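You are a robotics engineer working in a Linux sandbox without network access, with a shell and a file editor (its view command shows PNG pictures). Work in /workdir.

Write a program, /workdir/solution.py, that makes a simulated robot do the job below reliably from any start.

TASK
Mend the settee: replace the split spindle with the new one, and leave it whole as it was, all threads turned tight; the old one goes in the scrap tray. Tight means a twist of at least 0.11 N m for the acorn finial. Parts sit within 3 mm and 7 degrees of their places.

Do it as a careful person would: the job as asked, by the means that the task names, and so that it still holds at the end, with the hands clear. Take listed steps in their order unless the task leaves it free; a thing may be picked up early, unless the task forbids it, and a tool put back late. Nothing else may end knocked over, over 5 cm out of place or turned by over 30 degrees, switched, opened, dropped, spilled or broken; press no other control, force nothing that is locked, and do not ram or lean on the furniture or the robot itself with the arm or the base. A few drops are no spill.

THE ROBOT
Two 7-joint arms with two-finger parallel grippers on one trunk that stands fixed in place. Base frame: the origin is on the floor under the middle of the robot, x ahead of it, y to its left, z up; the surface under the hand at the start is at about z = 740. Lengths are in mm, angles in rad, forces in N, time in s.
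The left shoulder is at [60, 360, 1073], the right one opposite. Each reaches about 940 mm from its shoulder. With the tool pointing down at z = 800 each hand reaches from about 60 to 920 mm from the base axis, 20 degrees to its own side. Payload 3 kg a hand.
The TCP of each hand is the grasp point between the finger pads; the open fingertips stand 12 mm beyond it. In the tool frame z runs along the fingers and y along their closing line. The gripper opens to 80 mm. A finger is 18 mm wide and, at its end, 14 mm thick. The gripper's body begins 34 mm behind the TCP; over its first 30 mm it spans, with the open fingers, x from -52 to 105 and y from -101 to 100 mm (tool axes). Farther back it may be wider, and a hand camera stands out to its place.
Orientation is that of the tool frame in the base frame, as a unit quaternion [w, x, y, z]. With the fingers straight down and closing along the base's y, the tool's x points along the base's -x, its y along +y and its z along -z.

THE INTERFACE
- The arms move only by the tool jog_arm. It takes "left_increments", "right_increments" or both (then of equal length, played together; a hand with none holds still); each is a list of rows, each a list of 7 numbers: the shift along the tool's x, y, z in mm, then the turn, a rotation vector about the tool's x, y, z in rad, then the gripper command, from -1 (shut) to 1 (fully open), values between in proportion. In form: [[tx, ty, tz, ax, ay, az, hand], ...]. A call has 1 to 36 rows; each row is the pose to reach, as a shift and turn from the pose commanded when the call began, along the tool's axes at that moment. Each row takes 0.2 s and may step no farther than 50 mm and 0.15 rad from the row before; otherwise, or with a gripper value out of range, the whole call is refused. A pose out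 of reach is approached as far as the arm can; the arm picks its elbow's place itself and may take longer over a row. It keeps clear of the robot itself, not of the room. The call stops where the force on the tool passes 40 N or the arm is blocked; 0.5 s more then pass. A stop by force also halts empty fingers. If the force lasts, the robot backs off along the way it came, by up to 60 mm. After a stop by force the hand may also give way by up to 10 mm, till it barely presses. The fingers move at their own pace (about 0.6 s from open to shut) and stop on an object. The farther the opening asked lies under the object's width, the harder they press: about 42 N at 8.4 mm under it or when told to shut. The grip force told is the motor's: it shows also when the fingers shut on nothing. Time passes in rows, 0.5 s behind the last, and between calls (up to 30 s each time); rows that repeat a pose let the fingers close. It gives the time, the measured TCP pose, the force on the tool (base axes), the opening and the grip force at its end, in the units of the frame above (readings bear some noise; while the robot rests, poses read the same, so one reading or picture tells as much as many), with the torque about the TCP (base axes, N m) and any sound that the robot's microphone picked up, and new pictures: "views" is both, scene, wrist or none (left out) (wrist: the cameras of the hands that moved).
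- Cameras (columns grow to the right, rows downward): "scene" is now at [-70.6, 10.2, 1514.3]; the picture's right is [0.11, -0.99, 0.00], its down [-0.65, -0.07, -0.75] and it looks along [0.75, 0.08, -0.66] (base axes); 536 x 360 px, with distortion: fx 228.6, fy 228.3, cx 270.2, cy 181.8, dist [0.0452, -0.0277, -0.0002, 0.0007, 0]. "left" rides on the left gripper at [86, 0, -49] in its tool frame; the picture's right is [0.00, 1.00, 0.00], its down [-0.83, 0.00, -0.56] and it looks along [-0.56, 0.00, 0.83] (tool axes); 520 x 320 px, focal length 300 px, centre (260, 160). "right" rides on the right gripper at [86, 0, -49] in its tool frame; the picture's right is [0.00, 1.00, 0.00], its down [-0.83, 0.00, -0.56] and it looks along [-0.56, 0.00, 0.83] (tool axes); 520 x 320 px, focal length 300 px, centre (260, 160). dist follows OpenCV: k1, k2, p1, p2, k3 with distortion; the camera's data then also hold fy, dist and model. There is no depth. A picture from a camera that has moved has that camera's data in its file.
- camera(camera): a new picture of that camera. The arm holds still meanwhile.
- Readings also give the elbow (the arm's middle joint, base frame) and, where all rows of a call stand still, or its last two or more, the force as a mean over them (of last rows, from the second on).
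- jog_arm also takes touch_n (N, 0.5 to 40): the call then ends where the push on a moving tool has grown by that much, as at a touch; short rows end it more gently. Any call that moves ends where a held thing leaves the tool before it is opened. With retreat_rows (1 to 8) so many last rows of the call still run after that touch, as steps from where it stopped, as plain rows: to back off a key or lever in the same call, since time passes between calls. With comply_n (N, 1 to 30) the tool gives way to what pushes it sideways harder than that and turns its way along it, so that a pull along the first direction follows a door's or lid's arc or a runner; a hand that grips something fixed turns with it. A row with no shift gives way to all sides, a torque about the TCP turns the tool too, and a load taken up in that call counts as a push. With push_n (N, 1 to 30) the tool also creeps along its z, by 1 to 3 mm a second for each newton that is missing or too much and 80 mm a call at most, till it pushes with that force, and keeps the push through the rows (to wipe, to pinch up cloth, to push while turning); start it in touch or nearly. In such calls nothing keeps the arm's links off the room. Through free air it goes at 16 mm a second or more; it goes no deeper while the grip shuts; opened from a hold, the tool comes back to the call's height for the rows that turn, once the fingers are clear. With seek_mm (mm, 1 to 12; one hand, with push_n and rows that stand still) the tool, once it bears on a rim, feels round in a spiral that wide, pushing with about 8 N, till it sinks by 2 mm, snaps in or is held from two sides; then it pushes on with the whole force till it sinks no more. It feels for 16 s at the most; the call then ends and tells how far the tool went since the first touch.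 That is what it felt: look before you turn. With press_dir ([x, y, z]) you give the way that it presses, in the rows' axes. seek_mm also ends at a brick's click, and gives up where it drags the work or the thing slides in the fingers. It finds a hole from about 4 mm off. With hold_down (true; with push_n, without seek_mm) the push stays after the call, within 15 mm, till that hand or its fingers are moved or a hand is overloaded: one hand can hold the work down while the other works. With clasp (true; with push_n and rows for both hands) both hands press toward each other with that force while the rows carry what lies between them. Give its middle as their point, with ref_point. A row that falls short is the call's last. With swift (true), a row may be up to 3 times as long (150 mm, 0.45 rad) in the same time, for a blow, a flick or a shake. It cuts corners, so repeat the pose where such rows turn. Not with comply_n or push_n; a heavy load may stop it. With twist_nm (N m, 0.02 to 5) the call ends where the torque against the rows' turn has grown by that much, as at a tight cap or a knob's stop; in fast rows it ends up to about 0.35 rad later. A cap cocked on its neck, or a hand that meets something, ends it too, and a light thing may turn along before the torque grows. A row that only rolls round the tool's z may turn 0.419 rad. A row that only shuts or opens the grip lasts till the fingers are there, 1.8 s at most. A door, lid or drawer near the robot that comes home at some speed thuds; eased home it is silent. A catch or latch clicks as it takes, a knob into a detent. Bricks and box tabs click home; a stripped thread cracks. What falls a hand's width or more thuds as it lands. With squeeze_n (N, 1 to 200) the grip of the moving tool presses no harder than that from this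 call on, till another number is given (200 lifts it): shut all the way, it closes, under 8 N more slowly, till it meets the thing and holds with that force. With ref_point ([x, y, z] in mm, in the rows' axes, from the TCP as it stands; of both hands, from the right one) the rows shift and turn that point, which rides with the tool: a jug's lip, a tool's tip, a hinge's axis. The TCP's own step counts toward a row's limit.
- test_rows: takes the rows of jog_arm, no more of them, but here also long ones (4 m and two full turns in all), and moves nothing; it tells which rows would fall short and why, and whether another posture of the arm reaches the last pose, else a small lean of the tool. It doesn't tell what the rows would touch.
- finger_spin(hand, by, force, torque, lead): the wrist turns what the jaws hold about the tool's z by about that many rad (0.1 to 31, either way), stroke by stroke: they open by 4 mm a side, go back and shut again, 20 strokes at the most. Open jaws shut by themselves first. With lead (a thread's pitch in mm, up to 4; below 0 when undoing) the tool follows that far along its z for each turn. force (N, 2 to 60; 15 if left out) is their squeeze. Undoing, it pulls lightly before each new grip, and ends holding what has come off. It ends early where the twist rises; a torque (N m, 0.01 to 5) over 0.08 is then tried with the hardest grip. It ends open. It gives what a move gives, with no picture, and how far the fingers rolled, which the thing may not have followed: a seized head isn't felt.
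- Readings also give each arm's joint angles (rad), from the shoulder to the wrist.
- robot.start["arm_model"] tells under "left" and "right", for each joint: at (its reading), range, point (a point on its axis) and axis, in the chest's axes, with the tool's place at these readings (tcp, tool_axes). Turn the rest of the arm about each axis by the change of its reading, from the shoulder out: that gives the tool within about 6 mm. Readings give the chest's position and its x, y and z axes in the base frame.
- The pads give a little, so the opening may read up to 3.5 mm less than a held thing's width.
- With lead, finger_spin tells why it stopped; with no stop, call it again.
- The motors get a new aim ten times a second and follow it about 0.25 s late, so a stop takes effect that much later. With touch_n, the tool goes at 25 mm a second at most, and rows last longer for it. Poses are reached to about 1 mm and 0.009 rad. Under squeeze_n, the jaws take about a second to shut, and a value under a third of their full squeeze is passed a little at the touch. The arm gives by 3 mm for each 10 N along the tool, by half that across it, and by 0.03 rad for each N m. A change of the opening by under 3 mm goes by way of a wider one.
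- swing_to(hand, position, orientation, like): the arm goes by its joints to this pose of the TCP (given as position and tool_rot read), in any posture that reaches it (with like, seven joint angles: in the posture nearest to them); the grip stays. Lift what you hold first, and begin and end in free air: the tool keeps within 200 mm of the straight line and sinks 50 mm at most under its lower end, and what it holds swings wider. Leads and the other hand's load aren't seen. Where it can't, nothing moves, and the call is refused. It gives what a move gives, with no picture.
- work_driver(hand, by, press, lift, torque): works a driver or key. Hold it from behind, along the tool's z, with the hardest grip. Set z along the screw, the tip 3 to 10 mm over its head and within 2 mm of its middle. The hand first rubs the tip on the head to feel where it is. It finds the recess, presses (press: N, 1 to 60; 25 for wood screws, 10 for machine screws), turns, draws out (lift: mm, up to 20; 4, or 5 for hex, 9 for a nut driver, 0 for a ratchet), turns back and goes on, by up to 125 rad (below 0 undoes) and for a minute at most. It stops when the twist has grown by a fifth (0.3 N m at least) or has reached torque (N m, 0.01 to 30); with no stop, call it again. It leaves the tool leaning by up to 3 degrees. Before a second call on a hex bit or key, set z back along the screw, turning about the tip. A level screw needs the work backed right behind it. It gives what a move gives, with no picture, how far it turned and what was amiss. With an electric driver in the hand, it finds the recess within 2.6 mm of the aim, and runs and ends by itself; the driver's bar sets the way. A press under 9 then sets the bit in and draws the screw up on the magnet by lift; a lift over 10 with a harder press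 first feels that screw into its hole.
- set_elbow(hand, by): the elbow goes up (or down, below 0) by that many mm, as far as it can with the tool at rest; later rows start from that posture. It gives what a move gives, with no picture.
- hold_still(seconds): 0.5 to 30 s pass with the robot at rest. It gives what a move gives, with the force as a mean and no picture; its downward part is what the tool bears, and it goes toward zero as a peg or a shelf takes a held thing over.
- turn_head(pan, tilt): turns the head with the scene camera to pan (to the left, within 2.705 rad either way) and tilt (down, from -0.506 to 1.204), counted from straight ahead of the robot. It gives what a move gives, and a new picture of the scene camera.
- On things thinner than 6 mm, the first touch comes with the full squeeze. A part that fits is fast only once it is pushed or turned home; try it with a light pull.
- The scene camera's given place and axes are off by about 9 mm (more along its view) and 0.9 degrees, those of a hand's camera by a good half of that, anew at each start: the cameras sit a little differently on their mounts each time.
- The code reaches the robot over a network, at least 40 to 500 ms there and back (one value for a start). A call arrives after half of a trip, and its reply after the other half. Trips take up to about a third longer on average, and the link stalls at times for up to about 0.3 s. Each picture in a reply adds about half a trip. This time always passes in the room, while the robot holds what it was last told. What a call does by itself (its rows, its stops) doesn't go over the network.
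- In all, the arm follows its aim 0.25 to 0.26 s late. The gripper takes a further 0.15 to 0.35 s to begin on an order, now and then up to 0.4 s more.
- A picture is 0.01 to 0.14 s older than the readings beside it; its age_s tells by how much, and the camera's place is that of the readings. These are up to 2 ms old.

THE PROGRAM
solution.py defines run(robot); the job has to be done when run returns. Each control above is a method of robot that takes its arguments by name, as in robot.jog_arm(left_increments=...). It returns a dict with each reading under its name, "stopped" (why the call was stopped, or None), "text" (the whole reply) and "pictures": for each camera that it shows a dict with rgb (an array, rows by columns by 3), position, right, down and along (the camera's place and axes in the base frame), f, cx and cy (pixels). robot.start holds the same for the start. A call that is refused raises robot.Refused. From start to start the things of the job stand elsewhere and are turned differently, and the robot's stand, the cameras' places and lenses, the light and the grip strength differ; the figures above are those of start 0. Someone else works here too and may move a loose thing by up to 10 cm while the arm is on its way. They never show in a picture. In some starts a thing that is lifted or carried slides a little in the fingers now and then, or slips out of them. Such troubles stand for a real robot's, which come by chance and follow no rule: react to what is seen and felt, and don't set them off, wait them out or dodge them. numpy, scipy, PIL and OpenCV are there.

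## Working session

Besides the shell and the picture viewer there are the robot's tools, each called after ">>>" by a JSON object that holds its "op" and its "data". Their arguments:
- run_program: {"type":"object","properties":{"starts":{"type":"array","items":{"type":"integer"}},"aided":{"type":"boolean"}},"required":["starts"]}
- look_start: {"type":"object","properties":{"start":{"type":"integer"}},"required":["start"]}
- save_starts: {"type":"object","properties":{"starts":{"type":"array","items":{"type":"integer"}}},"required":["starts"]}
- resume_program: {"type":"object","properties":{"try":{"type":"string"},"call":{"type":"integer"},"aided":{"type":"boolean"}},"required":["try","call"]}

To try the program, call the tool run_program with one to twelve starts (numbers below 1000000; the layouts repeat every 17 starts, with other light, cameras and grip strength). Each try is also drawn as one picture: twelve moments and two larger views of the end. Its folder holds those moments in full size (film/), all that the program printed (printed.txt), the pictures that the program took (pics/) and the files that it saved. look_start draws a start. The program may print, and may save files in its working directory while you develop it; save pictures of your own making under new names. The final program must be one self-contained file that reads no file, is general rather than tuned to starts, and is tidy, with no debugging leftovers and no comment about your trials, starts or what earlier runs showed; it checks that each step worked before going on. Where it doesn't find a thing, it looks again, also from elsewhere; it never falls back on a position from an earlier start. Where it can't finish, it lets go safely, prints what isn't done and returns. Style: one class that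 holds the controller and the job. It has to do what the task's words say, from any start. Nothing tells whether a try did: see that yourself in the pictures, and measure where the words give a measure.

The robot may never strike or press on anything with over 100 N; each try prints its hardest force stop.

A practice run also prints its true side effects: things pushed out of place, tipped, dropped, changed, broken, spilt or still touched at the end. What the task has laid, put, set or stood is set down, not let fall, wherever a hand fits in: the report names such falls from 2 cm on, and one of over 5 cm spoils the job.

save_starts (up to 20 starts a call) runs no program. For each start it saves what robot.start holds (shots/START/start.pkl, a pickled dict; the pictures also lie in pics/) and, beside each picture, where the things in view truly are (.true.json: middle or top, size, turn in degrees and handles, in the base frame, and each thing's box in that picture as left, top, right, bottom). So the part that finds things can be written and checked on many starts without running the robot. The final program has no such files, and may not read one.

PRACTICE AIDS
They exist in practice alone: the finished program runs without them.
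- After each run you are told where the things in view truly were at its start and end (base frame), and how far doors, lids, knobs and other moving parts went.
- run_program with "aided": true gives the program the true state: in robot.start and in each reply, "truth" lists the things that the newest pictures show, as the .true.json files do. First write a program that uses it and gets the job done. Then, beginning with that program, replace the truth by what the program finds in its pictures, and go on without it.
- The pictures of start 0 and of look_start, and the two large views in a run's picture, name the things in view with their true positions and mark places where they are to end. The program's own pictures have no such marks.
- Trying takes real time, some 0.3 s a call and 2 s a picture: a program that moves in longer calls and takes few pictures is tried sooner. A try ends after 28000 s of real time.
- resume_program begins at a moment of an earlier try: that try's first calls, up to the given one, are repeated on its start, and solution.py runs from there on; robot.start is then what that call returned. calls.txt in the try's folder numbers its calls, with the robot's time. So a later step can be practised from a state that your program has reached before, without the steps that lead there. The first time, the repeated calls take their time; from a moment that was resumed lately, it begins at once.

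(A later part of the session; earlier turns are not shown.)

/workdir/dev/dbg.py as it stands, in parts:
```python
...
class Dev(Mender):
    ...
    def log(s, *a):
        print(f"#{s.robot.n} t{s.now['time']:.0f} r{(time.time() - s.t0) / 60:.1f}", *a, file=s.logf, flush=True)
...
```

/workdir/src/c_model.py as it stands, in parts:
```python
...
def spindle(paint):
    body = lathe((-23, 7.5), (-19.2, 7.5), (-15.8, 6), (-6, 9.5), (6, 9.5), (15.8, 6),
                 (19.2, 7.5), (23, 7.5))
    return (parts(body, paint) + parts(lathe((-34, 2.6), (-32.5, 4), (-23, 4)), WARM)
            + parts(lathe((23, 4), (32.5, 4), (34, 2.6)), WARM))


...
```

>>> {"op": "run_program", "data": {"starts": [1032,1033,1034,1035,1036,1037,1038,1039,1040,1041,1042,1045], "aided": true}}

```text
start 1032: the program ran to its end; ended at 626 s after 331 calls; force stops 0; side effects: none; picture: runs/038_start1032/film.png
truly, at the start (base frame, mm): settee seat middle [717.0, 12.0, 851.0], turned -126.0 degrees; long back rod middle [787.0, 40.0, 878.0], turned -126.0 degrees; long back rod middle [762.0, 6.0, 878.0], turned -126.0 degrees; long back rod middle [737.0, -28.0, 878.0], turned -126.0 degrees; long back rod middle [713.0, -63.0, 878.0], turned -126.0 degrees; spindle middle [747.0, 120.0, 847.0], turned -126.0 degrees; spindle middle [654.0, 257.0, 774.0], turned 155.0 degrees; arm rest middle [779.0, 97.0, 876.0], turned -126.0 degrees; post bobbin middle [811.0, 74.0, 907.0], turned -126.0 degrees; arm rest middle [656.0, -73.0, 876.0], turned -126.0 degrees; post bobbin middle [688.0, -96.0, 907.0], turned -126.0 degrees; crest rail middle [750.0, -11.0, 943.0], turned -126.0 degrees; acorn finial middle [811.0, 74.0, 972.0], turned -126.0 degrees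; acorn finial middle [688.0, -97.0, 972.0], turned -126.0 degrees; split spindle middle [623.0, -50.0, 847.0], turned -126.0 degrees; doll scrap tray top [588.0, -211.0, 744.0], turned -28.0 degrees
truly, at the end (base frame, mm): settee seat middle [692.0, 21.0, 851.0], turned -118.0 degrees; long back rod middle [757.0, 57.0, 878.0], turned -120.0 degrees; long back rod middle [737.0, 20.0, 878.0], turned -119.0 degrees; long back rod middle [717.0, -16.0, 878.0], turned -119.0 degrees; long back rod middle [697.0, -53.0, 878.0], turned -120.0 degrees; spindle middle [708.0, 132.0, 847.0], turned -118.0 degrees; spindle middle [618.0, 1.0, 750.0], turned -103.0 degrees; arm rest middle [742.0, 113.0, 876.0], turned -119.0 degrees; post bobbin middle [777.0, 94.0, 907.0], turned -120.0 degrees; arm rest middle [641.0, -105.0, 873.0], turned -68.0 degrees; post bobbin middle [677.0, -90.0, 909.0], turned -83.0 degrees; crest rail middle [728.0, 2.0, 949.0], turned -118.0 degrees; acorn finial middle [778.0, 94.0, 974.0], turned 106.0 degrees; acorn finial middle [452.0, 109.0, 757.0], turned -169.0 degrees; split spindle middle [578.0, -215.0, 753.0], turned 179.0 degrees; doll scrap tray top [589.0, -210.0, 744.0], turned -28.0 degrees
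Trying to R0: x
Trying to R1: x
Trying to R1: no hand can get there
Trying to R1: no hand can get there
Trying to R1: no hand can get there
ROUND FAILED new spindle 1
calls 331 pics 84 time 626.0

start 1033: the program ran to its end; ended at 779 s after 375 calls; force stops 0; side effects: none; picture: runs/038_start1033/film.png
truly, at the start (base frame, mm): settee seat middle [550.0, -47.0, 851.0], turned -85.0 degrees; long back rod middle [584.0, 20.0, 878.0], turned -85.0 degrees; long back rod middle [588.0, -22.0, 878.0], turned -85.0 degrees; long back rod middle [592.0, -64.0, 878.0], turned -85.0 degrees; long back rod middle [595.0, -106.0, 878.0], turned -85.0 degrees; spindle middle [501.0, 54.0, 847.0], turned -85.0 degrees; spindle middle [522.0, 210.0, 774.0], turned -139.0 degrees; arm rest middle [541.0, 58.0, 876.0], turned -85.0 degrees; post bobbin middle [581.0, 61.0, 907.0], turned -85.0 degrees; arm rest middle [559.0, -151.0, 876.0], turned -85.0 degrees; post bobbin middle [599.0, -148.0, 907.0], turned -85.0 degrees; crest rail middle [590.0, -43.0, 943.0], turned -85.0 degrees; acorn finial middle [581.0, 61.0, 972.0], turned -85.0 degrees; acorn finial middle [599.0, -148.0, 972.0], turned -85.0 degrees; split spindle middle [519.0, -155.0, 847.0], turned -85.0 degrees; doll scrap tray top [590.0, -300.0, 744.0], turned -90.0 degrees
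truly, at the end (base frame, mm): settee seat middle [558.0, -87.0, 851.0], turned -80.0 degrees; long back rod middle [586.0, -18.0, 878.0], turned -80.0 degrees; long back rod middle [593.0, -60.0, 878.0], turned -80.0 degrees; long back rod middle [601.0, -101.0, 878.0], turned -80.0 degrees; long back rod middle [608.0, -142.0, 878.0], turned -81.0 degrees; spindle middle [500.0, 9.0, 847.0], turned -80.0 degrees; spindle middle [447.0, 191.0, 772.0], turned 165.0 degrees; arm rest middle [539.0, 16.0, 876.0], turned -80.0 degrees; post bobbin middle [579.0, 23.0, 907.0], turned -80.0 degrees; arm rest middle [596.0, -218.0, 876.0], turned -29.0 degrees; post bobbin middle [616.0, -184.0, 907.0], turned -51.0 degrees; crest rail middle [597.0, -81.0, 943.0], turned -80.0 degrees; acorn finial middle [579.0, 23.0, 974.0], turned 144.0 degrees; acorn finial middle [413.0, 82.0, 757.0], turned -124.0 degrees; split spindle middle [600.0, -298.0, 754.0], turned -88.0 degrees; doll scrap tray top [590.0, -300.0, 744.0], turned -90.0 degrees
Trying to R0: x
Trying to R1: x
Trying to R1: no hand can get at the new spindle
Trying to R1: the new spindle is not where it was
Trying to R1: the new spindle is not where it was
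ROUND FAILED new spindle 1
calls 375 pics 106 time 778.4

start 1034: the program ran to its end; ended at 2562 s after 1106 calls; force stops 0; side effects: none; picture: runs/038_start1034/film.png
truly, at the start (base frame, mm): settee seat middle [551.0, -113.0, 851.0], turned -122.0 degrees; long back rod middle [618.0, -82.0, 878.0], turned -122.0 degrees; long back rod middle [596.0, -117.0, 878.0], turned -122.0 degrees; long back rod middle [573.0, -153.0, 878.0], turned -122.0 degrees; long back rod middle [551.0, -188.0, 878.0], turned -122.0 degrees; spindle middle [573.0, -3.0, 847.0], turned -122.0 degrees; spindle middle [786.0, -8.0, 774.0], turned -153.0 degrees; arm rest middle [607.0, -25.0, 876.0], turned -122.0 degrees; post bobbin middle [640.0, -46.0, 907.0], turned -122.0 degrees; arm rest middle [494.0, -202.0, 876.0], turned -122.0 degrees; post bobbin middle [528.0, -224.0, 907.0], turned -122.0 degrees; crest rail middle [584.0, -135.0, 943.0], turned -122.0 degrees; acorn finial middle [640.0, -46.0, 972.0], turned -122.0 degrees; acorn finial middle [528.0, -224.0, 972.0], turned -122.0 degrees; split spindle middle [461.0, -181.0, 847.0], turned -122.0 degrees; doll scrap tray top [774.0, -243.0, 744.0], turned -155.0 degrees
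truly, at the end (base frame, mm): settee seat middle [551.0, -116.0, 851.0], turned -122.0 degrees; long back rod middle [618.0, -84.0, 878.0], turned -122.0 degrees; long back rod middle [596.0, -119.0, 878.0], turned -122.0 degrees; long back rod middle [574.0, -155.0, 878.0], turned -122.0 degrees; long back rod middle [552.0, -191.0, 878.0], turned -122.0 degrees; spindle middle [572.0, -6.0, 847.0], turned -122.0 degrees; spindle middle [500.0, -189.0, 834.0], turned -87.0 degrees; arm rest middle [606.0, -27.0, 876.0], turned -122.0 degrees; post bobbin middle [640.0, -48.0, 907.0], turned -122.0 degrees; arm rest middle [493.0, -240.0, 876.0], turned -71.0 degrees; post bobbin middle [530.0, -227.0, 907.0], turned -92.0 degrees; crest rail middle [585.0, -137.0, 943.0], turned -122.0 degrees; acorn finial middle [640.0, -48.0, 974.0], turned 102.0 degrees; acorn finial middle [576.0, 104.0, 757.0], turned -103.0 degrees; split spindle middle [780.0, -250.0, 753.0], turned -158.0 degrees; doll scrap tray top [774.0, -243.0, 744.0], turned -155.0 degrees
Trying to R0: x
Trying to R1: x
Trying to fit the new spindle: it does not stand in the seat
Trying to fit the new spindle: the new spindle is nowhere to be seen
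Trying to fit the new spindle: no hand can get at the new spindle
Trying to fit the new spindle: no hand can get at the new spindle
calls 1106 pics 438 time 2561.8

start 1035: the program ran to its end; ended at 1361 s after 781 calls; force stops 0; side effects: none; picture: runs/038_start1035/film.png
truly, at the start (base frame, mm): settee seat middle [718.0, 10.0, 851.0], turned -104.0 degrees; long back rod middle [772.0, 61.0, 878.0], turned -104.0 degrees; long back rod middle [762.0, 20.0, 878.0], turned -104.0 degrees; long back rod middle [751.0, -20.0, 878.0], turned -104.0 degrees; long back rod middle [741.0, -61.0, 878.0], turned -104.0 degrees; spindle middle [704.0, 121.0, 847.0], turned -104.0 degrees; spindle middle [474.0, 177.0, 774.0], turned -61.0 degrees; arm rest middle [743.0, 111.0, 876.0], turned -104.0 degrees; post bobbin middle [782.0, 102.0, 907.0], turned -104.0 degrees; arm rest middle [692.0, -92.0, 876.0], turned -104.0 degrees; post bobbin middle [731.0, -102.0, 907.0], turned -104.0 degrees; crest rail middle [756.0, 0.0, 943.0], turned -104.0 degrees; acorn finial middle [782.0, 102.0, 972.0], turned -104.0 degrees; acorn finial middle [731.0, -102.0, 972.0], turned -104.0 degrees; split spindle middle [654.0, -83.0, 847.0], turned -104.0 degrees; doll scrap tray top [499.0, -106.0, 744.0], turned -137.0 degrees
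truly, at the end (base frame, mm): settee seat middle [722.0, 17.0, 851.0], turned -108.0 degrees; long back rod middle [779.0, 65.0, 878.0], turned -108.0 degrees; long back rod middle [767.0, 25.0, 878.0], turned -107.0 degrees; long back rod middle [754.0, -15.0, 878.0], turned -108.0 degrees; long back rod middle [741.0, -55.0, 878.0], turned -109.0 degrees; spindle middle [652.0, -71.0, 847.0], turned -124.0 degrees; post bobbin middle [792.0, 105.0, 907.0], turned -103.0 degrees; arm rest middle [690.0, -83.0, 876.0], turned -107.0 degrees; post bobbin middle [728.0, -95.0, 907.0], turned -100.0 degrees; crest rail middle [760.0, 5.0, 943.0], turned -107.0 degrees; acorn finial middle [792.0, 105.0, 974.0], turned 117.0 degrees; acorn finial middle [493.0, 104.0, 757.0], turned 64.0 degrees; split spindle middle [494.0, -99.0, 754.0], turned 18.0 degrees; doll scrap tray top [499.0, -106.0, 744.0], turned -137.0 degrees; spares block middle [580.0, 205.0, 751.0], turned -90.0 degrees; scrap tray middle [499.0, -106.0, 752.0], turned -137.0 degrees
Trying to R0: x
Trying to R1: x
Trying to R0: the right finial is not where it was
Trying to R0: x
Trying to R1: x
Trying to R1: the hand met something on its way to the right finial
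Trying to R1: the hand met something on its way to the right finial
Trying to R1: there is no good grasp on the right finial
ROUND FAILED right finial 1
calls 781 pics 193 time 1360.4

start 1036: the program ran to its end; ended at 778 s after 443 calls; force stops 0; side effects: none; picture: runs/038_start1036/film.png
truly, at the start (base frame, mm): settee seat middle [531.0, -29.0, 851.0], turned -40.0 degrees; long back rod middle [509.0, 42.0, 878.0], turned -40.0 degrees; long back rod middle [541.0, 15.0, 878.0], turned -40.0 degrees; long back rod middle [573.0, -13.0, 878.0], turned -40.0 degrees; long back rod middle [605.0, -40.0, 878.0], turned -40.0 degrees; spindle middle [425.0, 8.0, 847.0], turned -40.0 degrees; spindle middle [765.0, 14.0, 774.0], turned -116.0 degrees; arm rest middle [451.0, 39.0, 876.0], turned -40.0 degrees; post bobbin middle [477.0, 69.0, 907.0], turned -40.0 degrees; arm rest middle [611.0, -98.0, 876.0], turned -40.0 degrees; post bobbin middle [637.0, -67.0, 907.0], turned -40.0 degrees; crest rail middle [557.0, 1.0, 943.0], turned -40.0 degrees; acorn finial middle [477.0, 69.0, 972.0], turned -40.0 degrees; acorn finial middle [637.0, -67.0, 972.0], turned -40.0 degrees; split spindle middle [585.0, -128.0, 847.0], turned -40.0 degrees; doll scrap tray top [559.0, -247.0, 744.0], turned 49.0 degrees
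truly, at the end (base frame, mm): settee seat middle [527.0, -23.0, 851.0], turned -41.0 degrees; long back rod middle [506.0, 49.0, 878.0], turned -40.0 degrees; long back rod middle [538.0, 21.0, 878.0], turned -42.0 degrees; long back rod middle [569.0, -7.0, 878.0], turned -40.0 degrees; long back rod middle [601.0, -34.0, 878.0], turned -44.0 degrees; spindle middle [422.0, 16.0, 847.0], turned -40.0 degrees; spindle middle [579.0, -122.0, 847.0], turned 8.0 degrees; arm rest middle [449.0, 46.0, 876.0], turned -41.0 degrees; post bobbin middle [475.0, 76.0, 907.0], turned -42.0 degrees; arm rest middle [622.0, -101.0, 875.0], turned -15.0 degrees; post bobbin middle [632.0, -63.0, 907.0], turned -16.0 degrees; crest rail middle [554.0, 7.0, 943.0], turned -41.0 degrees; acorn finial middle [475.0, 76.0, 974.0], turned -176.0 degrees; acorn finial middle [799.0, -215.0, 757.0], turned -79.0 degrees; split spindle middle [564.0, -251.0, 754.0], turned -134.0 degrees; doll scrap tray top [559.0, -247.0, 744.0], turned 49.0 degrees
Trying to R0: x
Trying to R1: x
Trying to put the arm rest back: no hand can get there
Trying to put the arm rest back: no hand can get there
Trying to put the arm rest back: no hand can get there
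Trying to put the arm rest back: no hand can get there
calls 443 pics 102 time 777.5

start 1037: the program ran to its end; ended at 905 s after 437 calls; force stops 0; side effects: none; picture: runs/038_start1037/film.png
truly, at the start (base frame, mm): settee seat middle [683.0, 82.0, 851.0], turned -59.0 degrees; long back rod middle [685.0, 156.0, 878.0], turned -59.0 degrees; long back rod middle [706.0, 120.0, 878.0], turned -59.0 degrees; long back rod middle [728.0, 84.0, 878.0], turned -59.0 degrees; long back rod middle [749.0, 48.0, 878.0], turned -59.0 degrees; spindle middle [595.0, 151.0, 847.0], turned -59.0 degrees; spindle middle [642.0, 327.0, 774.0], turned 174.0 degrees; arm rest middle [629.0, 172.0, 876.0], turned -59.0 degrees; post bobbin middle [663.0, 192.0, 907.0], turned -59.0 degrees; arm rest middle [737.0, -8.0, 876.0], turned -59.0 degrees; post bobbin middle [771.0, 12.0, 907.0], turned -59.0 degrees; crest rail middle [717.0, 102.0, 943.0], turned -59.0 degrees; acorn finial middle [663.0, 192.0, 972.0], turned -59.0 degrees; acorn finial middle [771.0, 12.0, 972.0], turned -59.0 degrees; split spindle middle [702.0, -29.0, 847.0], turned -59.0 degrees; doll scrap tray top [690.0, -150.0, 744.0], turned -90.0 degrees
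truly, at the end (base frame, mm): settee seat middle [660.0, 72.0, 851.0], turned -66.0 degrees; long back rod middle [671.0, 145.0, 878.0], turned -66.0 degrees; long back rod middle [688.0, 107.0, 878.0], turned -66.0 degrees; long back rod middle [705.0, 69.0, 878.0], turned -66.0 degrees; long back rod middle [722.0, 30.0, 878.0], turned -66.0 degrees; spindle middle [581.0, 152.0, 847.0], turned -66.0 degrees; spindle middle [666.0, -40.0, 847.0], turned 23.0 degrees; arm rest middle [617.0, 167.0, 876.0], turned -66.0 degrees; post bobbin middle [654.0, 184.0, 907.0], turned -67.0 degrees; arm rest middle [702.0, -25.0, 876.0], turned -66.0 degrees; post bobbin middle [739.0, -8.0, 907.0], turned -61.0 degrees; crest rail middle [697.0, 88.0, 943.0], turned -66.0 degrees; acorn finial middle [654.0, 184.0, 974.0], turned 157.0 degrees; acorn finial middle [931.0, -80.0, 754.0], turned 138.0 degrees; split spindle middle [687.0, -157.0, 754.0], turned -135.0 degrees; doll scrap tray top [690.0, -150.0, 744.0], turned -90.0 degrees
Trying to R0: x
Trying to R1: x
Trying to R0: x
Trying to R1: x
Trying to R1: no hand can get at the right finial
Trying to R1: no hand can get at the right finial
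Trying to R1: no hand can get at the right finial
ROUND FAILED right finial 1
calls 437 pics 107 time 903.9

start 1038: the program ran to its end; ended at 1068 s after 593 calls; force stops 0; side effects: none; picture: runs/038_start1038/film.png
truly, at the start (base frame, mm): settee seat middle [646.0, 84.0, 851.0], turned -58.0 degrees; long back rod middle [646.0, 159.0, 878.0], turned -58.0 degrees; long back rod middle [668.0, 123.0, 878.0], turned -58.0 degrees; long back rod middle [691.0, 88.0, 878.0], turned -58.0 degrees; long back rod middle [713.0, 52.0, 878.0], turned -58.0 degrees; spindle middle [556.0, 151.0, 847.0], turned -58.0 degrees; spindle middle [453.0, 132.0, 774.0], turned -48.0 degrees; arm rest middle [590.0, 173.0, 876.0], turned -58.0 degrees; post bobbin middle [623.0, 194.0, 907.0], turned -58.0 degrees; arm rest middle [702.0, -5.0, 876.0], turned -58.0 degrees; post bobbin middle [736.0, 17.0, 907.0], turned -58.0 degrees; crest rail middle [679.0, 105.0, 943.0], turned -58.0 degrees; acorn finial middle [623.0, 194.0, 972.0], turned -58.0 degrees; acorn finial middle [736.0, 17.0, 972.0], turned -58.0 degrees; split spindle middle [668.0, -26.0, 847.0], turned -58.0 degrees; doll scrap tray top [590.0, -150.0, 744.0], turned -90.0 degrees
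truly, at the end (base frame, mm): settee seat middle [643.0, 78.0, 851.0], turned -60.0 degrees; long back rod middle [646.0, 152.0, 878.0], turned -60.0 degrees; long back rod middle [667.0, 116.0, 878.0], turned -60.0 degrees; long back rod middle [688.0, 80.0, 878.0], turned -60.0 degrees; long back rod middle [709.0, 43.0, 878.0], turned -60.0 degrees; spindle middle [556.0, 150.0, 847.0], turned -60.0 degrees; spindle middle [660.0, -33.0, 847.0], turned -37.0 degrees; arm rest middle [591.0, 169.0, 876.0], turned -60.0 degrees; post bobbin middle [625.0, 189.0, 907.0], turned -61.0 degrees; arm rest middle [695.0, -13.0, 876.0], turned -60.0 degrees; post bobbin middle [729.0, 7.0, 907.0], turned -46.0 degrees; crest rail middle [678.0, 98.0, 943.0], turned -60.0 degrees; acorn finial middle [626.0, 189.0, 974.0], turned 163.0 degrees; acorn finial middle [740.0, -5.0, 971.0], turned -48.0 degrees; split spindle middle [583.0, -157.0, 754.0], turned 113.0 degrees; doll scrap tray top [591.0, -150.0, 744.0], turned -90.0 degrees
Trying to R0: x
Trying to R1: x
Trying to R0: x
Trying to R1: x
Trying to R1: the right finial is nowhere to be seen
Trying to R1: the right finial is nowhere to be seen
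Trying to R1: the right finial is nowhere to be seen
ROUND FAILED right finial 1
calls 593 pics 169 time 1067.4

start 1039: the program ran to its end; ended at 1586 s after 753 calls; force stops 0; side effects: none; picture: runs/038_start1039/film.png
truly, at the start (base frame, mm): settee seat middle [661.0, 116.0, 851.0], turned -132.0 degrees; long back rod middle [733.0, 136.0, 878.0], turned -132.0 degrees; long back rod middle [705.0, 105.0, 878.0], turned -132.0 degrees; long back rod middle [677.0, 73.0, 878.0], turned -132.0 degrees; long back rod middle [649.0, 42.0, 878.0], turned -132.0 degrees; spindle middle [701.0, 221.0, 847.0], turned -132.0 degrees; spindle middle [497.0, 59.0, 774.0], turned -150.0 degrees; arm rest middle [731.0, 194.0, 876.0], turned -132.0 degrees; post bobbin middle [761.0, 168.0, 907.0], turned -132.0 degrees; arm rest middle [591.0, 37.0, 876.0], turned -132.0 degrees; post bobbin middle [621.0, 11.0, 907.0], turned -132.0 degrees; crest rail middle [691.0, 89.0, 943.0], turned -132.0 degrees; acorn finial middle [761.0, 168.0, 972.0], turned -132.0 degrees; acorn finial middle [621.0, 11.0, 972.0], turned -132.0 degrees; split spindle middle [561.0, 64.0, 847.0], turned -132.0 degrees; doll scrap tray top [590.0, -150.0, 744.0], turned -90.0 degrees
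truly, at the end (base frame, mm): settee seat middle [663.0, 115.0, 851.0], turned -132.0 degrees; long back rod middle [734.0, 135.0, 878.0], turned -132.0 degrees; long back rod middle [706.0, 104.0, 878.0], turned -132.0 degrees; long back rod middle [679.0, 72.0, 878.0], turned -132.0 degrees; long back rod middle [650.0, 41.0, 878.0], turned -132.0 degrees; spindle middle [703.0, 219.0, 847.0], turned -132.0 degrees; spindle middle [598.0, 77.0, 834.0], turned -93.0 degrees; arm rest middle [732.0, 193.0, 876.0], turned -132.0 degrees; post bobbin middle [762.0, 166.0, 907.0], turned -132.0 degrees; arm rest middle [583.0, 3.0, 876.0], turned -80.0 degrees; post bobbin middle [623.0, 10.0, 907.0], turned -102.0 degrees; crest rail middle [692.0, 88.0, 943.0], turned -132.0 degrees; acorn finial middle [447.0, 207.0, 757.0], turned 169.0 degrees; split spindle middle [578.0, -148.0, 754.0], turned 113.0 degrees; doll scrap tray top [591.0, -150.0, 744.0], turned -90.0 degrees; spares block middle [580.0, 305.0, 751.0], turned -90.0 degrees
Trying to R0: x
Trying to R0: no hand can get at the new spindle
Trying to R0: the new spindle is nowhere to be seen
Trying to R0: the new spindle is nowhere to be seen
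ROUND FAILED new spindle 0
calls 753 pics 289 time 1585.8

start 1040: the program ran to its end; ended at 1103 s after 560 calls; force stops 0; side effects: doll finial is still touched; picture: runs/038_start1040/film.png
truly, at the start (base frame, mm): settee seat middle [412.0, 24.0, 851.0], turned -96.0 degrees; long back rod middle [458.0, 83.0, 878.0], turned -96.0 degrees; long back rod middle [454.0, 41.0, 878.0], turned -96.0 degrees; long back rod middle [450.0, -1.0, 878.0], turned -96.0 degrees; long back rod middle [445.0, -43.0, 878.0], turned -96.0 degrees; spindle middle [383.0, 133.0, 847.0], turned -96.0 degrees; spindle middle [675.0, -21.0, 774.0], turned -170.0 degrees; arm rest middle [423.0, 129.0, 876.0], turned -96.0 degrees; post bobbin middle [462.0, 125.0, 907.0], turned -96.0 degrees; arm rest middle [401.0, -80.0, 876.0], turned -96.0 degrees; post bobbin middle [441.0, -84.0, 907.0], turned -96.0 degrees; crest rail middle [452.0, 20.0, 943.0], turned -96.0 degrees; acorn finial middle [462.0, 125.0, 972.0], turned -96.0 degrees; acorn finial middle [441.0, -84.0, 972.0], turned -96.0 degrees; split spindle middle [361.0, -76.0, 847.0], turned -96.0 degrees; doll scrap tray top [667.0, -115.0, 744.0], turned 16.0 degrees
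truly, at the end (base frame, mm): settee seat middle [409.0, 27.0, 851.0], turned -96.0 degrees; long back rod middle [456.0, 85.0, 878.0], turned -96.0 degrees; long back rod middle [451.0, 43.0, 878.0], turned -96.0 degrees; long back rod middle [447.0, 2.0, 878.0], turned -96.0 degrees; long back rod middle [443.0, -40.0, 878.0], turned -96.0 degrees; spindle middle [381.0, 135.0, 847.0], turned -96.0 degrees; spindle middle [359.0, -73.0, 847.0], turned -144.0 degrees; arm rest middle [420.0, 131.0, 876.0], turned -96.0 degrees; post bobbin middle [460.0, 127.0, 907.0], turned -96.0 degrees; arm rest middle [398.0, -78.0, 876.0], turned -96.0 degrees; post bobbin middle [438.0, -82.0, 907.0], turned -93.0 degrees; crest rail middle [449.0, 22.0, 943.0], turned -96.0 degrees; acorn finial middle [460.0, 127.0, 974.0], turned 128.0 degrees; split spindle middle [675.0, -122.0, 754.0], turned -158.0 degrees; doll scrap tray top [667.0, -115.0, 744.0], turned 16.0 degrees; scrap tray middle [667.0, -115.0, 752.0], turned 16.0 degrees
Trying to R0: x
Trying to R1: x
Trying to R0: x
Trying to R0: there is no free way for the arm
Trying to R1: x
Trying to R1: the right finial is nowhere to be seen
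Trying to R1: the right finial is nowhere to be seen
Trying to R1: the right finial is nowhere to be seen
ROUND FAILED right finial 1
calls 560 pics 156 time 1102.7

start 1041: the program ran to its end; ended at 1019 s after 562 calls; force stops 0; side effects: none; picture: runs/038_start1041/film.png
truly, at the start (base frame, mm): settee seat middle [477.0, 6.0, 851.0], turned -90.0 degrees; long back rod middle [517.0, 68.0, 878.0], turned -90.0 degrees; long back rod middle [517.0, 26.0, 878.0], turned -90.0 degrees; long back rod middle [516.0, -16.0, 878.0], turned -90.0 degrees; long back rod middle [516.0, -58.0, 878.0], turned -90.0 degrees; spindle middle [437.0, 111.0, 847.0], turned -90.0 degrees; spindle middle [687.0, 78.0, 774.0], turned 32.0 degrees; arm rest middle [477.0, 111.0, 876.0], turned -90.0 degrees; post bobbin middle [517.0, 110.0, 907.0], turned -90.0 degrees; arm rest middle [476.0, -99.0, 876.0], turned -90.0 degrees; post bobbin middle [516.0, -100.0, 907.0], turned -90.0 degrees; crest rail middle [516.0, 5.0, 943.0], turned -90.0 degrees; acorn finial middle [517.0, 110.0, 972.0], turned -90.0 degrees; acorn finial middle [516.0, -100.0, 972.0], turned -90.0 degrees; split spindle middle [436.0, -99.0, 847.0], turned -90.0 degrees; doll scrap tray top [693.0, -96.0, 744.0], turned -31.0 degrees
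truly, at the end (base frame, mm): settee seat middle [476.0, 12.0, 851.0], turned -94.0 degrees; long back rod middle [520.0, 72.0, 878.0], turned -94.0 degrees; long back rod middle [517.0, 30.0, 878.0], turned -93.0 degrees; long back rod middle [514.0, -12.0, 878.0], turned -92.0 degrees; long back rod middle [511.0, -54.0, 878.0], turned -86.0 degrees; spindle middle [443.0, 120.0, 847.0], turned -94.0 degrees; spindle middle [429.0, -90.0, 847.0], turned -91.0 degrees; arm rest middle [483.0, 116.0, 876.0], turned -94.0 degrees; post bobbin middle [523.0, 114.0, 907.0], turned -95.0 degrees; arm rest middle [469.0, -93.0, 876.0], turned -94.0 degrees; post bobbin middle [508.0, -96.0, 907.0], turned -88.0 degrees; crest rail middle [516.0, 9.0, 943.0], turned -94.0 degrees; acorn finial middle [523.0, 114.0, 974.0], turned 129.0 degrees; acorn finial middle [618.0, -290.0, 757.0], turned 56.0 degrees; split spindle middle [686.0, -105.0, 753.0], turned 159.0 degrees; doll scrap tray top [693.0, -95.0, 744.0], turned -31.0 degrees
Trying to R0: x
Trying to R1: no hand can get there
Trying to R1: x
Trying to R0: x
Trying to R1: x
Trying to R2: x
Trying to R3: x
calls 562 pics 123 time 1019.0

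start 1042: the program ran to its end; ended at 1410 s after 691 calls; force stops 0; side effects: none; picture: runs/038_start1042/film.png
truly, at the start (base frame, mm): settee seat middle [586.0, 14.0, 851.0], turned -80.0 degrees; long back rod middle [614.0, 83.0, 878.0], turned -80.0 degrees; long back rod middle [621.0, 42.0, 878.0], turned -80.0 degrees; long back rod middle [629.0, 1.0, 878.0], turned -80.0 degrees; long back rod middle [636.0, -41.0, 878.0], turned -80.0 degrees; spindle middle [528.0, 110.0, 847.0], turned -80.0 degrees; spindle middle [626.0, 168.0, 774.0], turned 12.0 degrees; arm rest middle [567.0, 117.0, 876.0], turned -80.0 degrees; post bobbin middle [606.0, 125.0, 907.0], turned -80.0 degrees; arm rest middle [605.0, -89.0, 876.0], turned -80.0 degrees; post bobbin middle [644.0, -82.0, 907.0], turned -80.0 degrees; crest rail middle [625.0, 21.0, 943.0], turned -80.0 degrees; acorn finial middle [606.0, 125.0, 972.0], turned -80.0 degrees; acorn finial middle [644.0, -82.0, 972.0], turned -80.0 degrees; split spindle middle [565.0, -96.0, 847.0], turned -80.0 degrees; doll scrap tray top [640.0, -200.0, 744.0], turned -90.0 degrees
truly, at the end (base frame, mm): settee seat middle [576.0, 50.0, 851.0], turned -74.0 degrees; long back rod middle [597.0, 122.0, 878.0], turned -74.0 degrees; long back rod middle [609.0, 82.0, 878.0], turned -74.0 degrees; long back rod middle [621.0, 42.0, 878.0], turned -74.0 degrees; long back rod middle [633.0, 1.0, 878.0], turned -74.0 degrees; spindle middle [509.0, 140.0, 847.0], turned -73.0 degrees; spindle middle [568.0, -62.0, 847.0], turned -113.0 degrees; arm rest middle [547.0, 151.0, 876.0], turned -74.0 degrees; post bobbin middle [585.0, 162.0, 907.0], turned -75.0 degrees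; arm rest middle [606.0, -51.0, 876.0], turned -74.0 degrees; post bobbin middle [644.0, -39.0, 907.0], turned -67.0 degrees; crest rail middle [615.0, 62.0, 943.0], turned -74.0 degrees; acorn finial middle [585.0, 162.0, 974.0], turned 148.0 degrees; acorn finial middle [673.0, -172.0, 759.0], turned 117.0 degrees; split spindle middle [634.0, -208.0, 753.0], turned 158.0 degrees; doll scrap tray top [640.0, -199.0, 744.0], turned -90.0 degrees
Trying to R0: x
Trying to R1: x
Trying to fit the new spindle: no hand can get there
Trying to fit the new spindle: no hand can get there
Trying to fit the new spindle: no hand can get there
Trying to R0: x
Trying to R0: the right finial is nowhere to be seen
Trying to R0: the right finial is nowhere to be seen
Trying to R0: the right finial is nowhere to be seen
ROUND FAILED right finial 0
calls 691 pics 210 time 1409.9

start 1045: the program ran to its end; ended at 1224 s after 675 calls; force stops 0; side effects: none; picture: runs/038_start1045/film.png
truly, at the start (base frame, mm): settee seat middle [658.0, -44.0, 851.0], turned -93.0 degrees; long back rod middle [701.0, 17.0, 878.0], turned -93.0 degrees; long back rod middle [699.0, -25.0, 878.0], turned -93.0 degrees; long back rod middle [697.0, -67.0, 878.0], turned -93.0 degrees; long back rod middle [695.0, -109.0, 878.0], turned -93.0 degrees; spindle middle [624.0, 63.0, 847.0], turned -93.0 degrees; spindle middle [505.0, 232.0, 774.0], turned 131.0 degrees; arm rest middle [664.0, 61.0, 876.0], turned -93.0 degrees; post bobbin middle [704.0, 59.0, 907.0], turned -93.0 degrees; arm rest middle [652.0, -149.0, 876.0], turned -93.0 degrees; post bobbin middle [692.0, -151.0, 907.0], turned -93.0 degrees; crest rail middle [698.0, -46.0, 943.0], turned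 -93.0 degrees; acorn finial middle [704.0, 59.0, 972.0], turned -93.0 degrees; acorn finial middle [692.0, -151.0, 972.0], turned -93.0 degrees; split spindle middle [612.0, -147.0, 847.0], turned -93.0 degrees; doll scrap tray top [590.0, -250.0, 744.0], turned -90.0 degrees
truly, at the end (base frame, mm): settee seat middle [663.0, -47.0, 851.0], turned -94.0 degrees; spindle middle [630.0, 60.0, 847.0], turned -93.0 degrees; arm rest middle [670.0, 58.0, 876.0], turned -94.0 degrees; post bobbin middle [710.0, 55.0, 907.0], turned -95.0 degrees; crest rail middle [703.0, -49.0, 943.0], turned -94.0 degrees; acorn finial middle [710.0, 55.0, 974.0], turned 131.0 degrees; acorn finial middle [475.0, 11.0, 757.0], turned 79.0 degrees; split spindle middle [593.0, -255.0, 753.0], turned -157.0 degrees; doll scrap tray top [590.0, -250.0, 744.0], turned -90.0 degrees; scrap tray middle [590.0, -250.0, 752.0], turned -90.0 degrees; spares block middle [580.0, 205.0, 751.0], turned -90.0 degrees; white yardstick bough middle [560.0, 515.0, 744.0], turned -89.0 degrees
Trying to R0: x
Trying to R1: x
Trying to R0: the right finial is not where it was
Trying to R0: x
Trying to R1: x
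Trying to R1: the hand met something on its way to the right finial
Trying to R1: no hand can get at the right finial
Trying to R2: x
Trying to R3: x
calls 675 pics 167 time 1223.5
```

```bash
cd /workdir; cat > tr.sh <<'E'
#!/bin/bash
# tr.sh run : troubles, injections and true finds
grep "TROUBLE:\|INJECT\|EXAMINED\|stopped (\|REFUSED" runs/$1/log.txt | grep -v "EXAMINED scrap\|EXAMINED split\|RuntimeError('x')" | sed 's/  */ /g; s/\[ /[/g; s/ \]/]/g; s/, / /g; s/RuntimeError//; s/ t[0-9]* r[0-9.]*//; s/(.split spindle[^)]*)//; s/acorn //g' | tail -n +3 | cut -c1-${2:-170}
E
chmod +x tr.sh; for s in 1032 1033 1036 1041 1042; do echo == $s; ./tr.sh 038_start$s | grep -v "False.*\[ *\]$" | head -22; done
```

```text
== 1032
#224 INJECT drop ['new spindle'] from [571.2 184.4 889.2] local [-85.2 -184. 150.8] 3
#242 EXAMINED new spindle True [505.3 114.1 747.8] tilt 90 local [8.3 -208.6 9.4] [('spindle' [506.0 113.0 750.0] 90)]
#253 INJECT drop ['new spindle'] from [533.1 50.8 853.5] local [50.7 -154. 115.1] 4
#273 EXAMINED new spindle True [618.1 2.4 747.6] tilt 90 local [52.7 -56.5 9.2] [('spindle' [618.0 1.0 750.0] 90)]
#281 TROUBLE: ('no hand can get there') ['round' 'fetch' 'move_aside' 'shift_settee' 'move_settee' 'choose']
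#299 EXAMINED new spindle True [618.3 2.2 747.6] tilt 90 local [52.7 -55.7 9.2] [('spindle' [618.0 1.0 750.0] 90)]
#307 TROUBLE: ('no hand can get there') ['round' 'fetch' 'move_aside' 'shift_settee' 'move_settee' 'choose']
#323 EXAMINED new spindle True [618.2 2.1 747.6] tilt 90 local [52.6 -55.8 9.2] [('spindle' [618.0 1.0 750.0] 90)]
#331 TROUBLE: ('no hand can get there') ['round' 'fetch' 'move_aside' 'shift_settee' 'move_settee' 'choose']
== 1033
#199 INJECT drop ['new spindle'] from [506. 216. 880.7] local [-265. -21.7 142.] 4
#217 EXAMINED new spindle True [508.3 281.8 747.6] tilt 90 local [-330.2 -12.5 8.9] [('spindle' [509.0 282.0 750.0] 90)]
#227 INJECT drop ['new spindle'] from [462.5 217.5 891.9] local [-269.9 -63.6 153.2] 4
#245 EXAMINED new spindle False [450.1 189.7 752.8] tilt 90 local [-243.3 -78.4 14.] [('spindle' [447.0 191.0 772.0] 90)]
#252 EXAMINED new spindle False [517. 64.6 832.5] tilt 90 local [-113.1 -22. 93.7] [('spindle' [447.0 191.0 772.0] 90)]
#287 EXAMINED new spindle True [610.2 21.9 857.] tilt 0 local [-62.9 67.3 118.3] []
#291 TROUBLE: ('no hand can get at the new spindle') ['round' 'fetch' 'move_aside']
#308 EXAMINED new spindle False [451.2 188.6 751.2] tilt 90 local [-242.2 -78.5 12.4] [('spindle' [447.0 191.0 772.0] 90)]
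#314 EXAMINED new spindle True [450.6 190.4 752.4] tilt 90 local [-244. -79. 13.6] [('spindle' [447.0 191.0 772.0] 90)]
#347 EXAMINED new spindle True [449.9 189. 752.9] tilt 90 local [-290.7 -56.7 14.1] [('spindle' [447.0 191.0 772.0] 90)]
#350 TROUBLE: ('the new spindle is not where it was') ['round' 'fetch' 'move_aside' 'pick_up' 'reach_for' 'reach_for']
#367 EXAMINED new spindle True [450.3 191.1 753.2] tilt 90 local [-292.6 -54.9 14.5] [('spindle' [447.0 191.0 772.0] 90)]
#375 TROUBLE: ('the new spindle is not where it was') ['round' 'fetch' 'move_aside' 'pick_up' 'reach_for' 'reach_for']
== 1036
#200 INJECT drop ['new spindle'] from [621.8 -202.1 990.3] local [184.9 -69.5 252.1] 4
#219 EXAMINED new spindle True [632.6 -119.9 746.5] tilt 90 local [140.1 -0.5 8.3] [('spindle' [633.0 -121.0 750.0] 90) ]
#254 EXAMINED new spindle True [632. -120.1 747.3] tilt 90 local [189.3 10.8 9.1] [('spindle' [633.0 -121.0 750.0] 90) ]
#273 EXAMINED new spindle True [732.4 -303.2 747.4] tilt 90 local [384.3 -64. 9.2] [('spindle' [733.0 -304.0 749.0] 90) ]
#302 INJECT drop ['new spindle'] from [605.3 -188.8 977.3] local [168. -71.7 239.1] 4
#320 EXAMINED new spindle True [627.6 -100.4 747.2] tilt 90 local [126.8 9.9 9.] [('spindle' [628.0 -101.0 750.0] 90) ]
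#355 EXAMINED new spindle True [627.5 -100.1 746.9] tilt 90 local [191.7 11.1 8.7] [('spindle' [628.0 -101.0 750.0] 90) ]
#378 EXAMINED new spindle True [671.2 -417.4 747.1] tilt 90 local [431.6 -201.2 8.9] [('spindle' [671.0 -418.0 750.0] 90) ]
#425 TROUBLE: ('no hand can get there') ['swing_arm_rest_home' 'swing_arm_rest' 'choose']
#431 TROUBLE: ('no hand can get there') ['swing_arm_rest_home' 'swing_arm_rest' 'choose']
#437 TROUBLE: ('no hand can get there') ['swing_arm_rest_home' 'swing_arm_rest' 'choose']
#443 TROUBLE: ('no hand can get there') ['swing_arm_rest_home' 'swing_arm_rest' 'choose']
== 1041
#205 INJECT drop ['new spindle'] from [458.3 -140.9 970.4] local [147.4 -13. 230.9] 3
#224 EXAMINED new spindle True [416.9 -136.7 749.5] tilt 90 local [144.3 -53.8 10.1] [('spindle' [416.0 -137.0 750.0] 90)]
#252 EXAMINED new spindle True [354.5 -29.1 750.1] tilt 90 local [39.2 -120.5 10.7] [('spindle' [353.0 -29.0 749.0] 90)]
#262 TROUBLE: ('no hand can get there') ['round' 'bring_over_seat' 'bring_over_seat' 'choose']
#285 EXAMINED new spindle True [351.5 -231.2 748.2] tilt 90 local [249.1 -109.6 8.8] [('spindle' [351.0 -231.0 749.0] 90)]
#298 INJECT drop ['new spindle'] from [351.5 -236.1 892.5] local [254. -109.3 153.] 2
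#317 EXAMINED new spindle True [339.1 -274.2 749.6] tilt 90 local [292.6 -119.5 10.1] [('spindle' [338.0 -274.0 750.0] 90)]
#330 REFUSED swing_to it found no way there; nothing moved
#402 INJECT drop ['right finial'] from [569.3 -275.8 909.4] local [279.9 113.7 169.9] 2
#420 EXAMINED right finial True [568.6 -274.9 759.4] tilt 0 local [278.9 112.3 20.] [('finial' [568.0 -275.0 757.0] 0)]
#430 INJECT drop ['right finial'] from [560.1 -220.1 986.3] local [224.9 99.8 246.8] 4
#448 EXAMINED right finial True [557.2 -207.3 759.7] tilt 0 local [211.9 97.2 20.2] [('finial' [557.0 -207.0 757.0] 0)]
#459 INJECT drop ['right finial'] from [561.7 -206.3 846.9] local [210.6 101.6 107.4] 4
#478 EXAMINED right finial True [577. -204.5 758.4] tilt 0 local [207.5 116.7 19.] [('finial' [576.0 -205.0 757.0] 0)]
#503 EXAMINED right finial True [592.2 -288.1 758.3] tilt 0 local [289.7 138.4 18.9] [('finial' [592.0 -288.0 757.0] 0)]
#514 INJECT drop ['right finial'] from [539.4 -217. 942.5] local [222.8 80.2 203.] 4
#534 EXAMINED right finial True [530.8 -209.3 759.7] tilt 0 local [216.3 70.8 20.2] [('finial' [530.0 -209.0 757.0] 0)]
#562 EXAMINED right finial True [618.8 -290. 758.8] tilt 0 local [289.9 164.7 19.4] [('finial' [618.0 -290.0 757.0] 0)]
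== 1042
#209 INJECT drop ['new spindle'] from [611.8 207. 928.1] local [-188. 62.3 188.9] 4
#227 EXAMINED new spindle True [545.6 205.5 749.2] tilt 90 local [-199.6 -3.5 10.] [('spindle' [546.0 206.0 750.0] 90)]
#256 EXAMINED new spindle True [367.8 39.8 749.3] tilt 90 local [-70. -209.2 10.] [('spindle' [367.0 41.0 749.0] 90)]
#269 INJECT drop ['new spindle'] from [543.1 -118.8 912.] local [118.6 -66.6 172.8] 0
#288 EXAMINED new spindle True [438.1 -136.8 747.9] tilt 90 local [116.6 -173.3 8.7] [('spindle' [438.0 -136.0 750.0] 90)]
#299 TROUBLE: ('no hand can get there') ['fit_new_spindle' 'bring_over_seat' 'bring_over_seat' 'choose']
#304 TROUBLE: ('no hand can get there') ['fit_new_spindle' 'bring_over_seat' 'bring_over_seat' 'choose']
#309 TROUBLE: ('no hand can get there') ['fit_new_spindle' 'bring_over_seat' 'bring_over_seat' 'choose']
#331 EXAMINED new spindle True [432.6 -197.4 747.] tilt 90 local [175.1 -190.2 7.8] [('spindle' [432.0 -197.0 749.0] 90)]
#404 INJECT drop ['right finial'] from [641.3 -108.3 1031.3] local [126.2 31.3 292.1] 0
#424 EXAMINED right finial False [677.6 -168.8 755.2] tilt 94 local [192.3 55.6 15.9] [('finial' [673.0 -172.0 759.0] 74)]
#486 TROUBLE: ('the right finial is nowhere to be seen') ['round' 'find']
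#529 EXAMINED right finial False [680.5 -173.4 753.] tilt 136 local [197.5 58.6 13.7] [('finial' [673.0 -172.0 759.0] 74)]
#561 TROUBLE: ('the right finial is nowhere to be seen') ['round' 'find']
#596 EXAMINED right finial True [675.2 -171. 758.2] tilt 82 local [194.2 53.3 18.9] [('finial' [673.0 -172.0 759.0] 74)]
#632 EXAMINED right finial False [678.8 -176.8 752.] tilt 135 local [246.1 34.5 12.7] [('finial' [673.0 -172.0 759.0] 74)]
#691 TROUBLE: ('the right finial is nowhere to be seen') ['round' 'fetch' 'move_aside' 'find']
```

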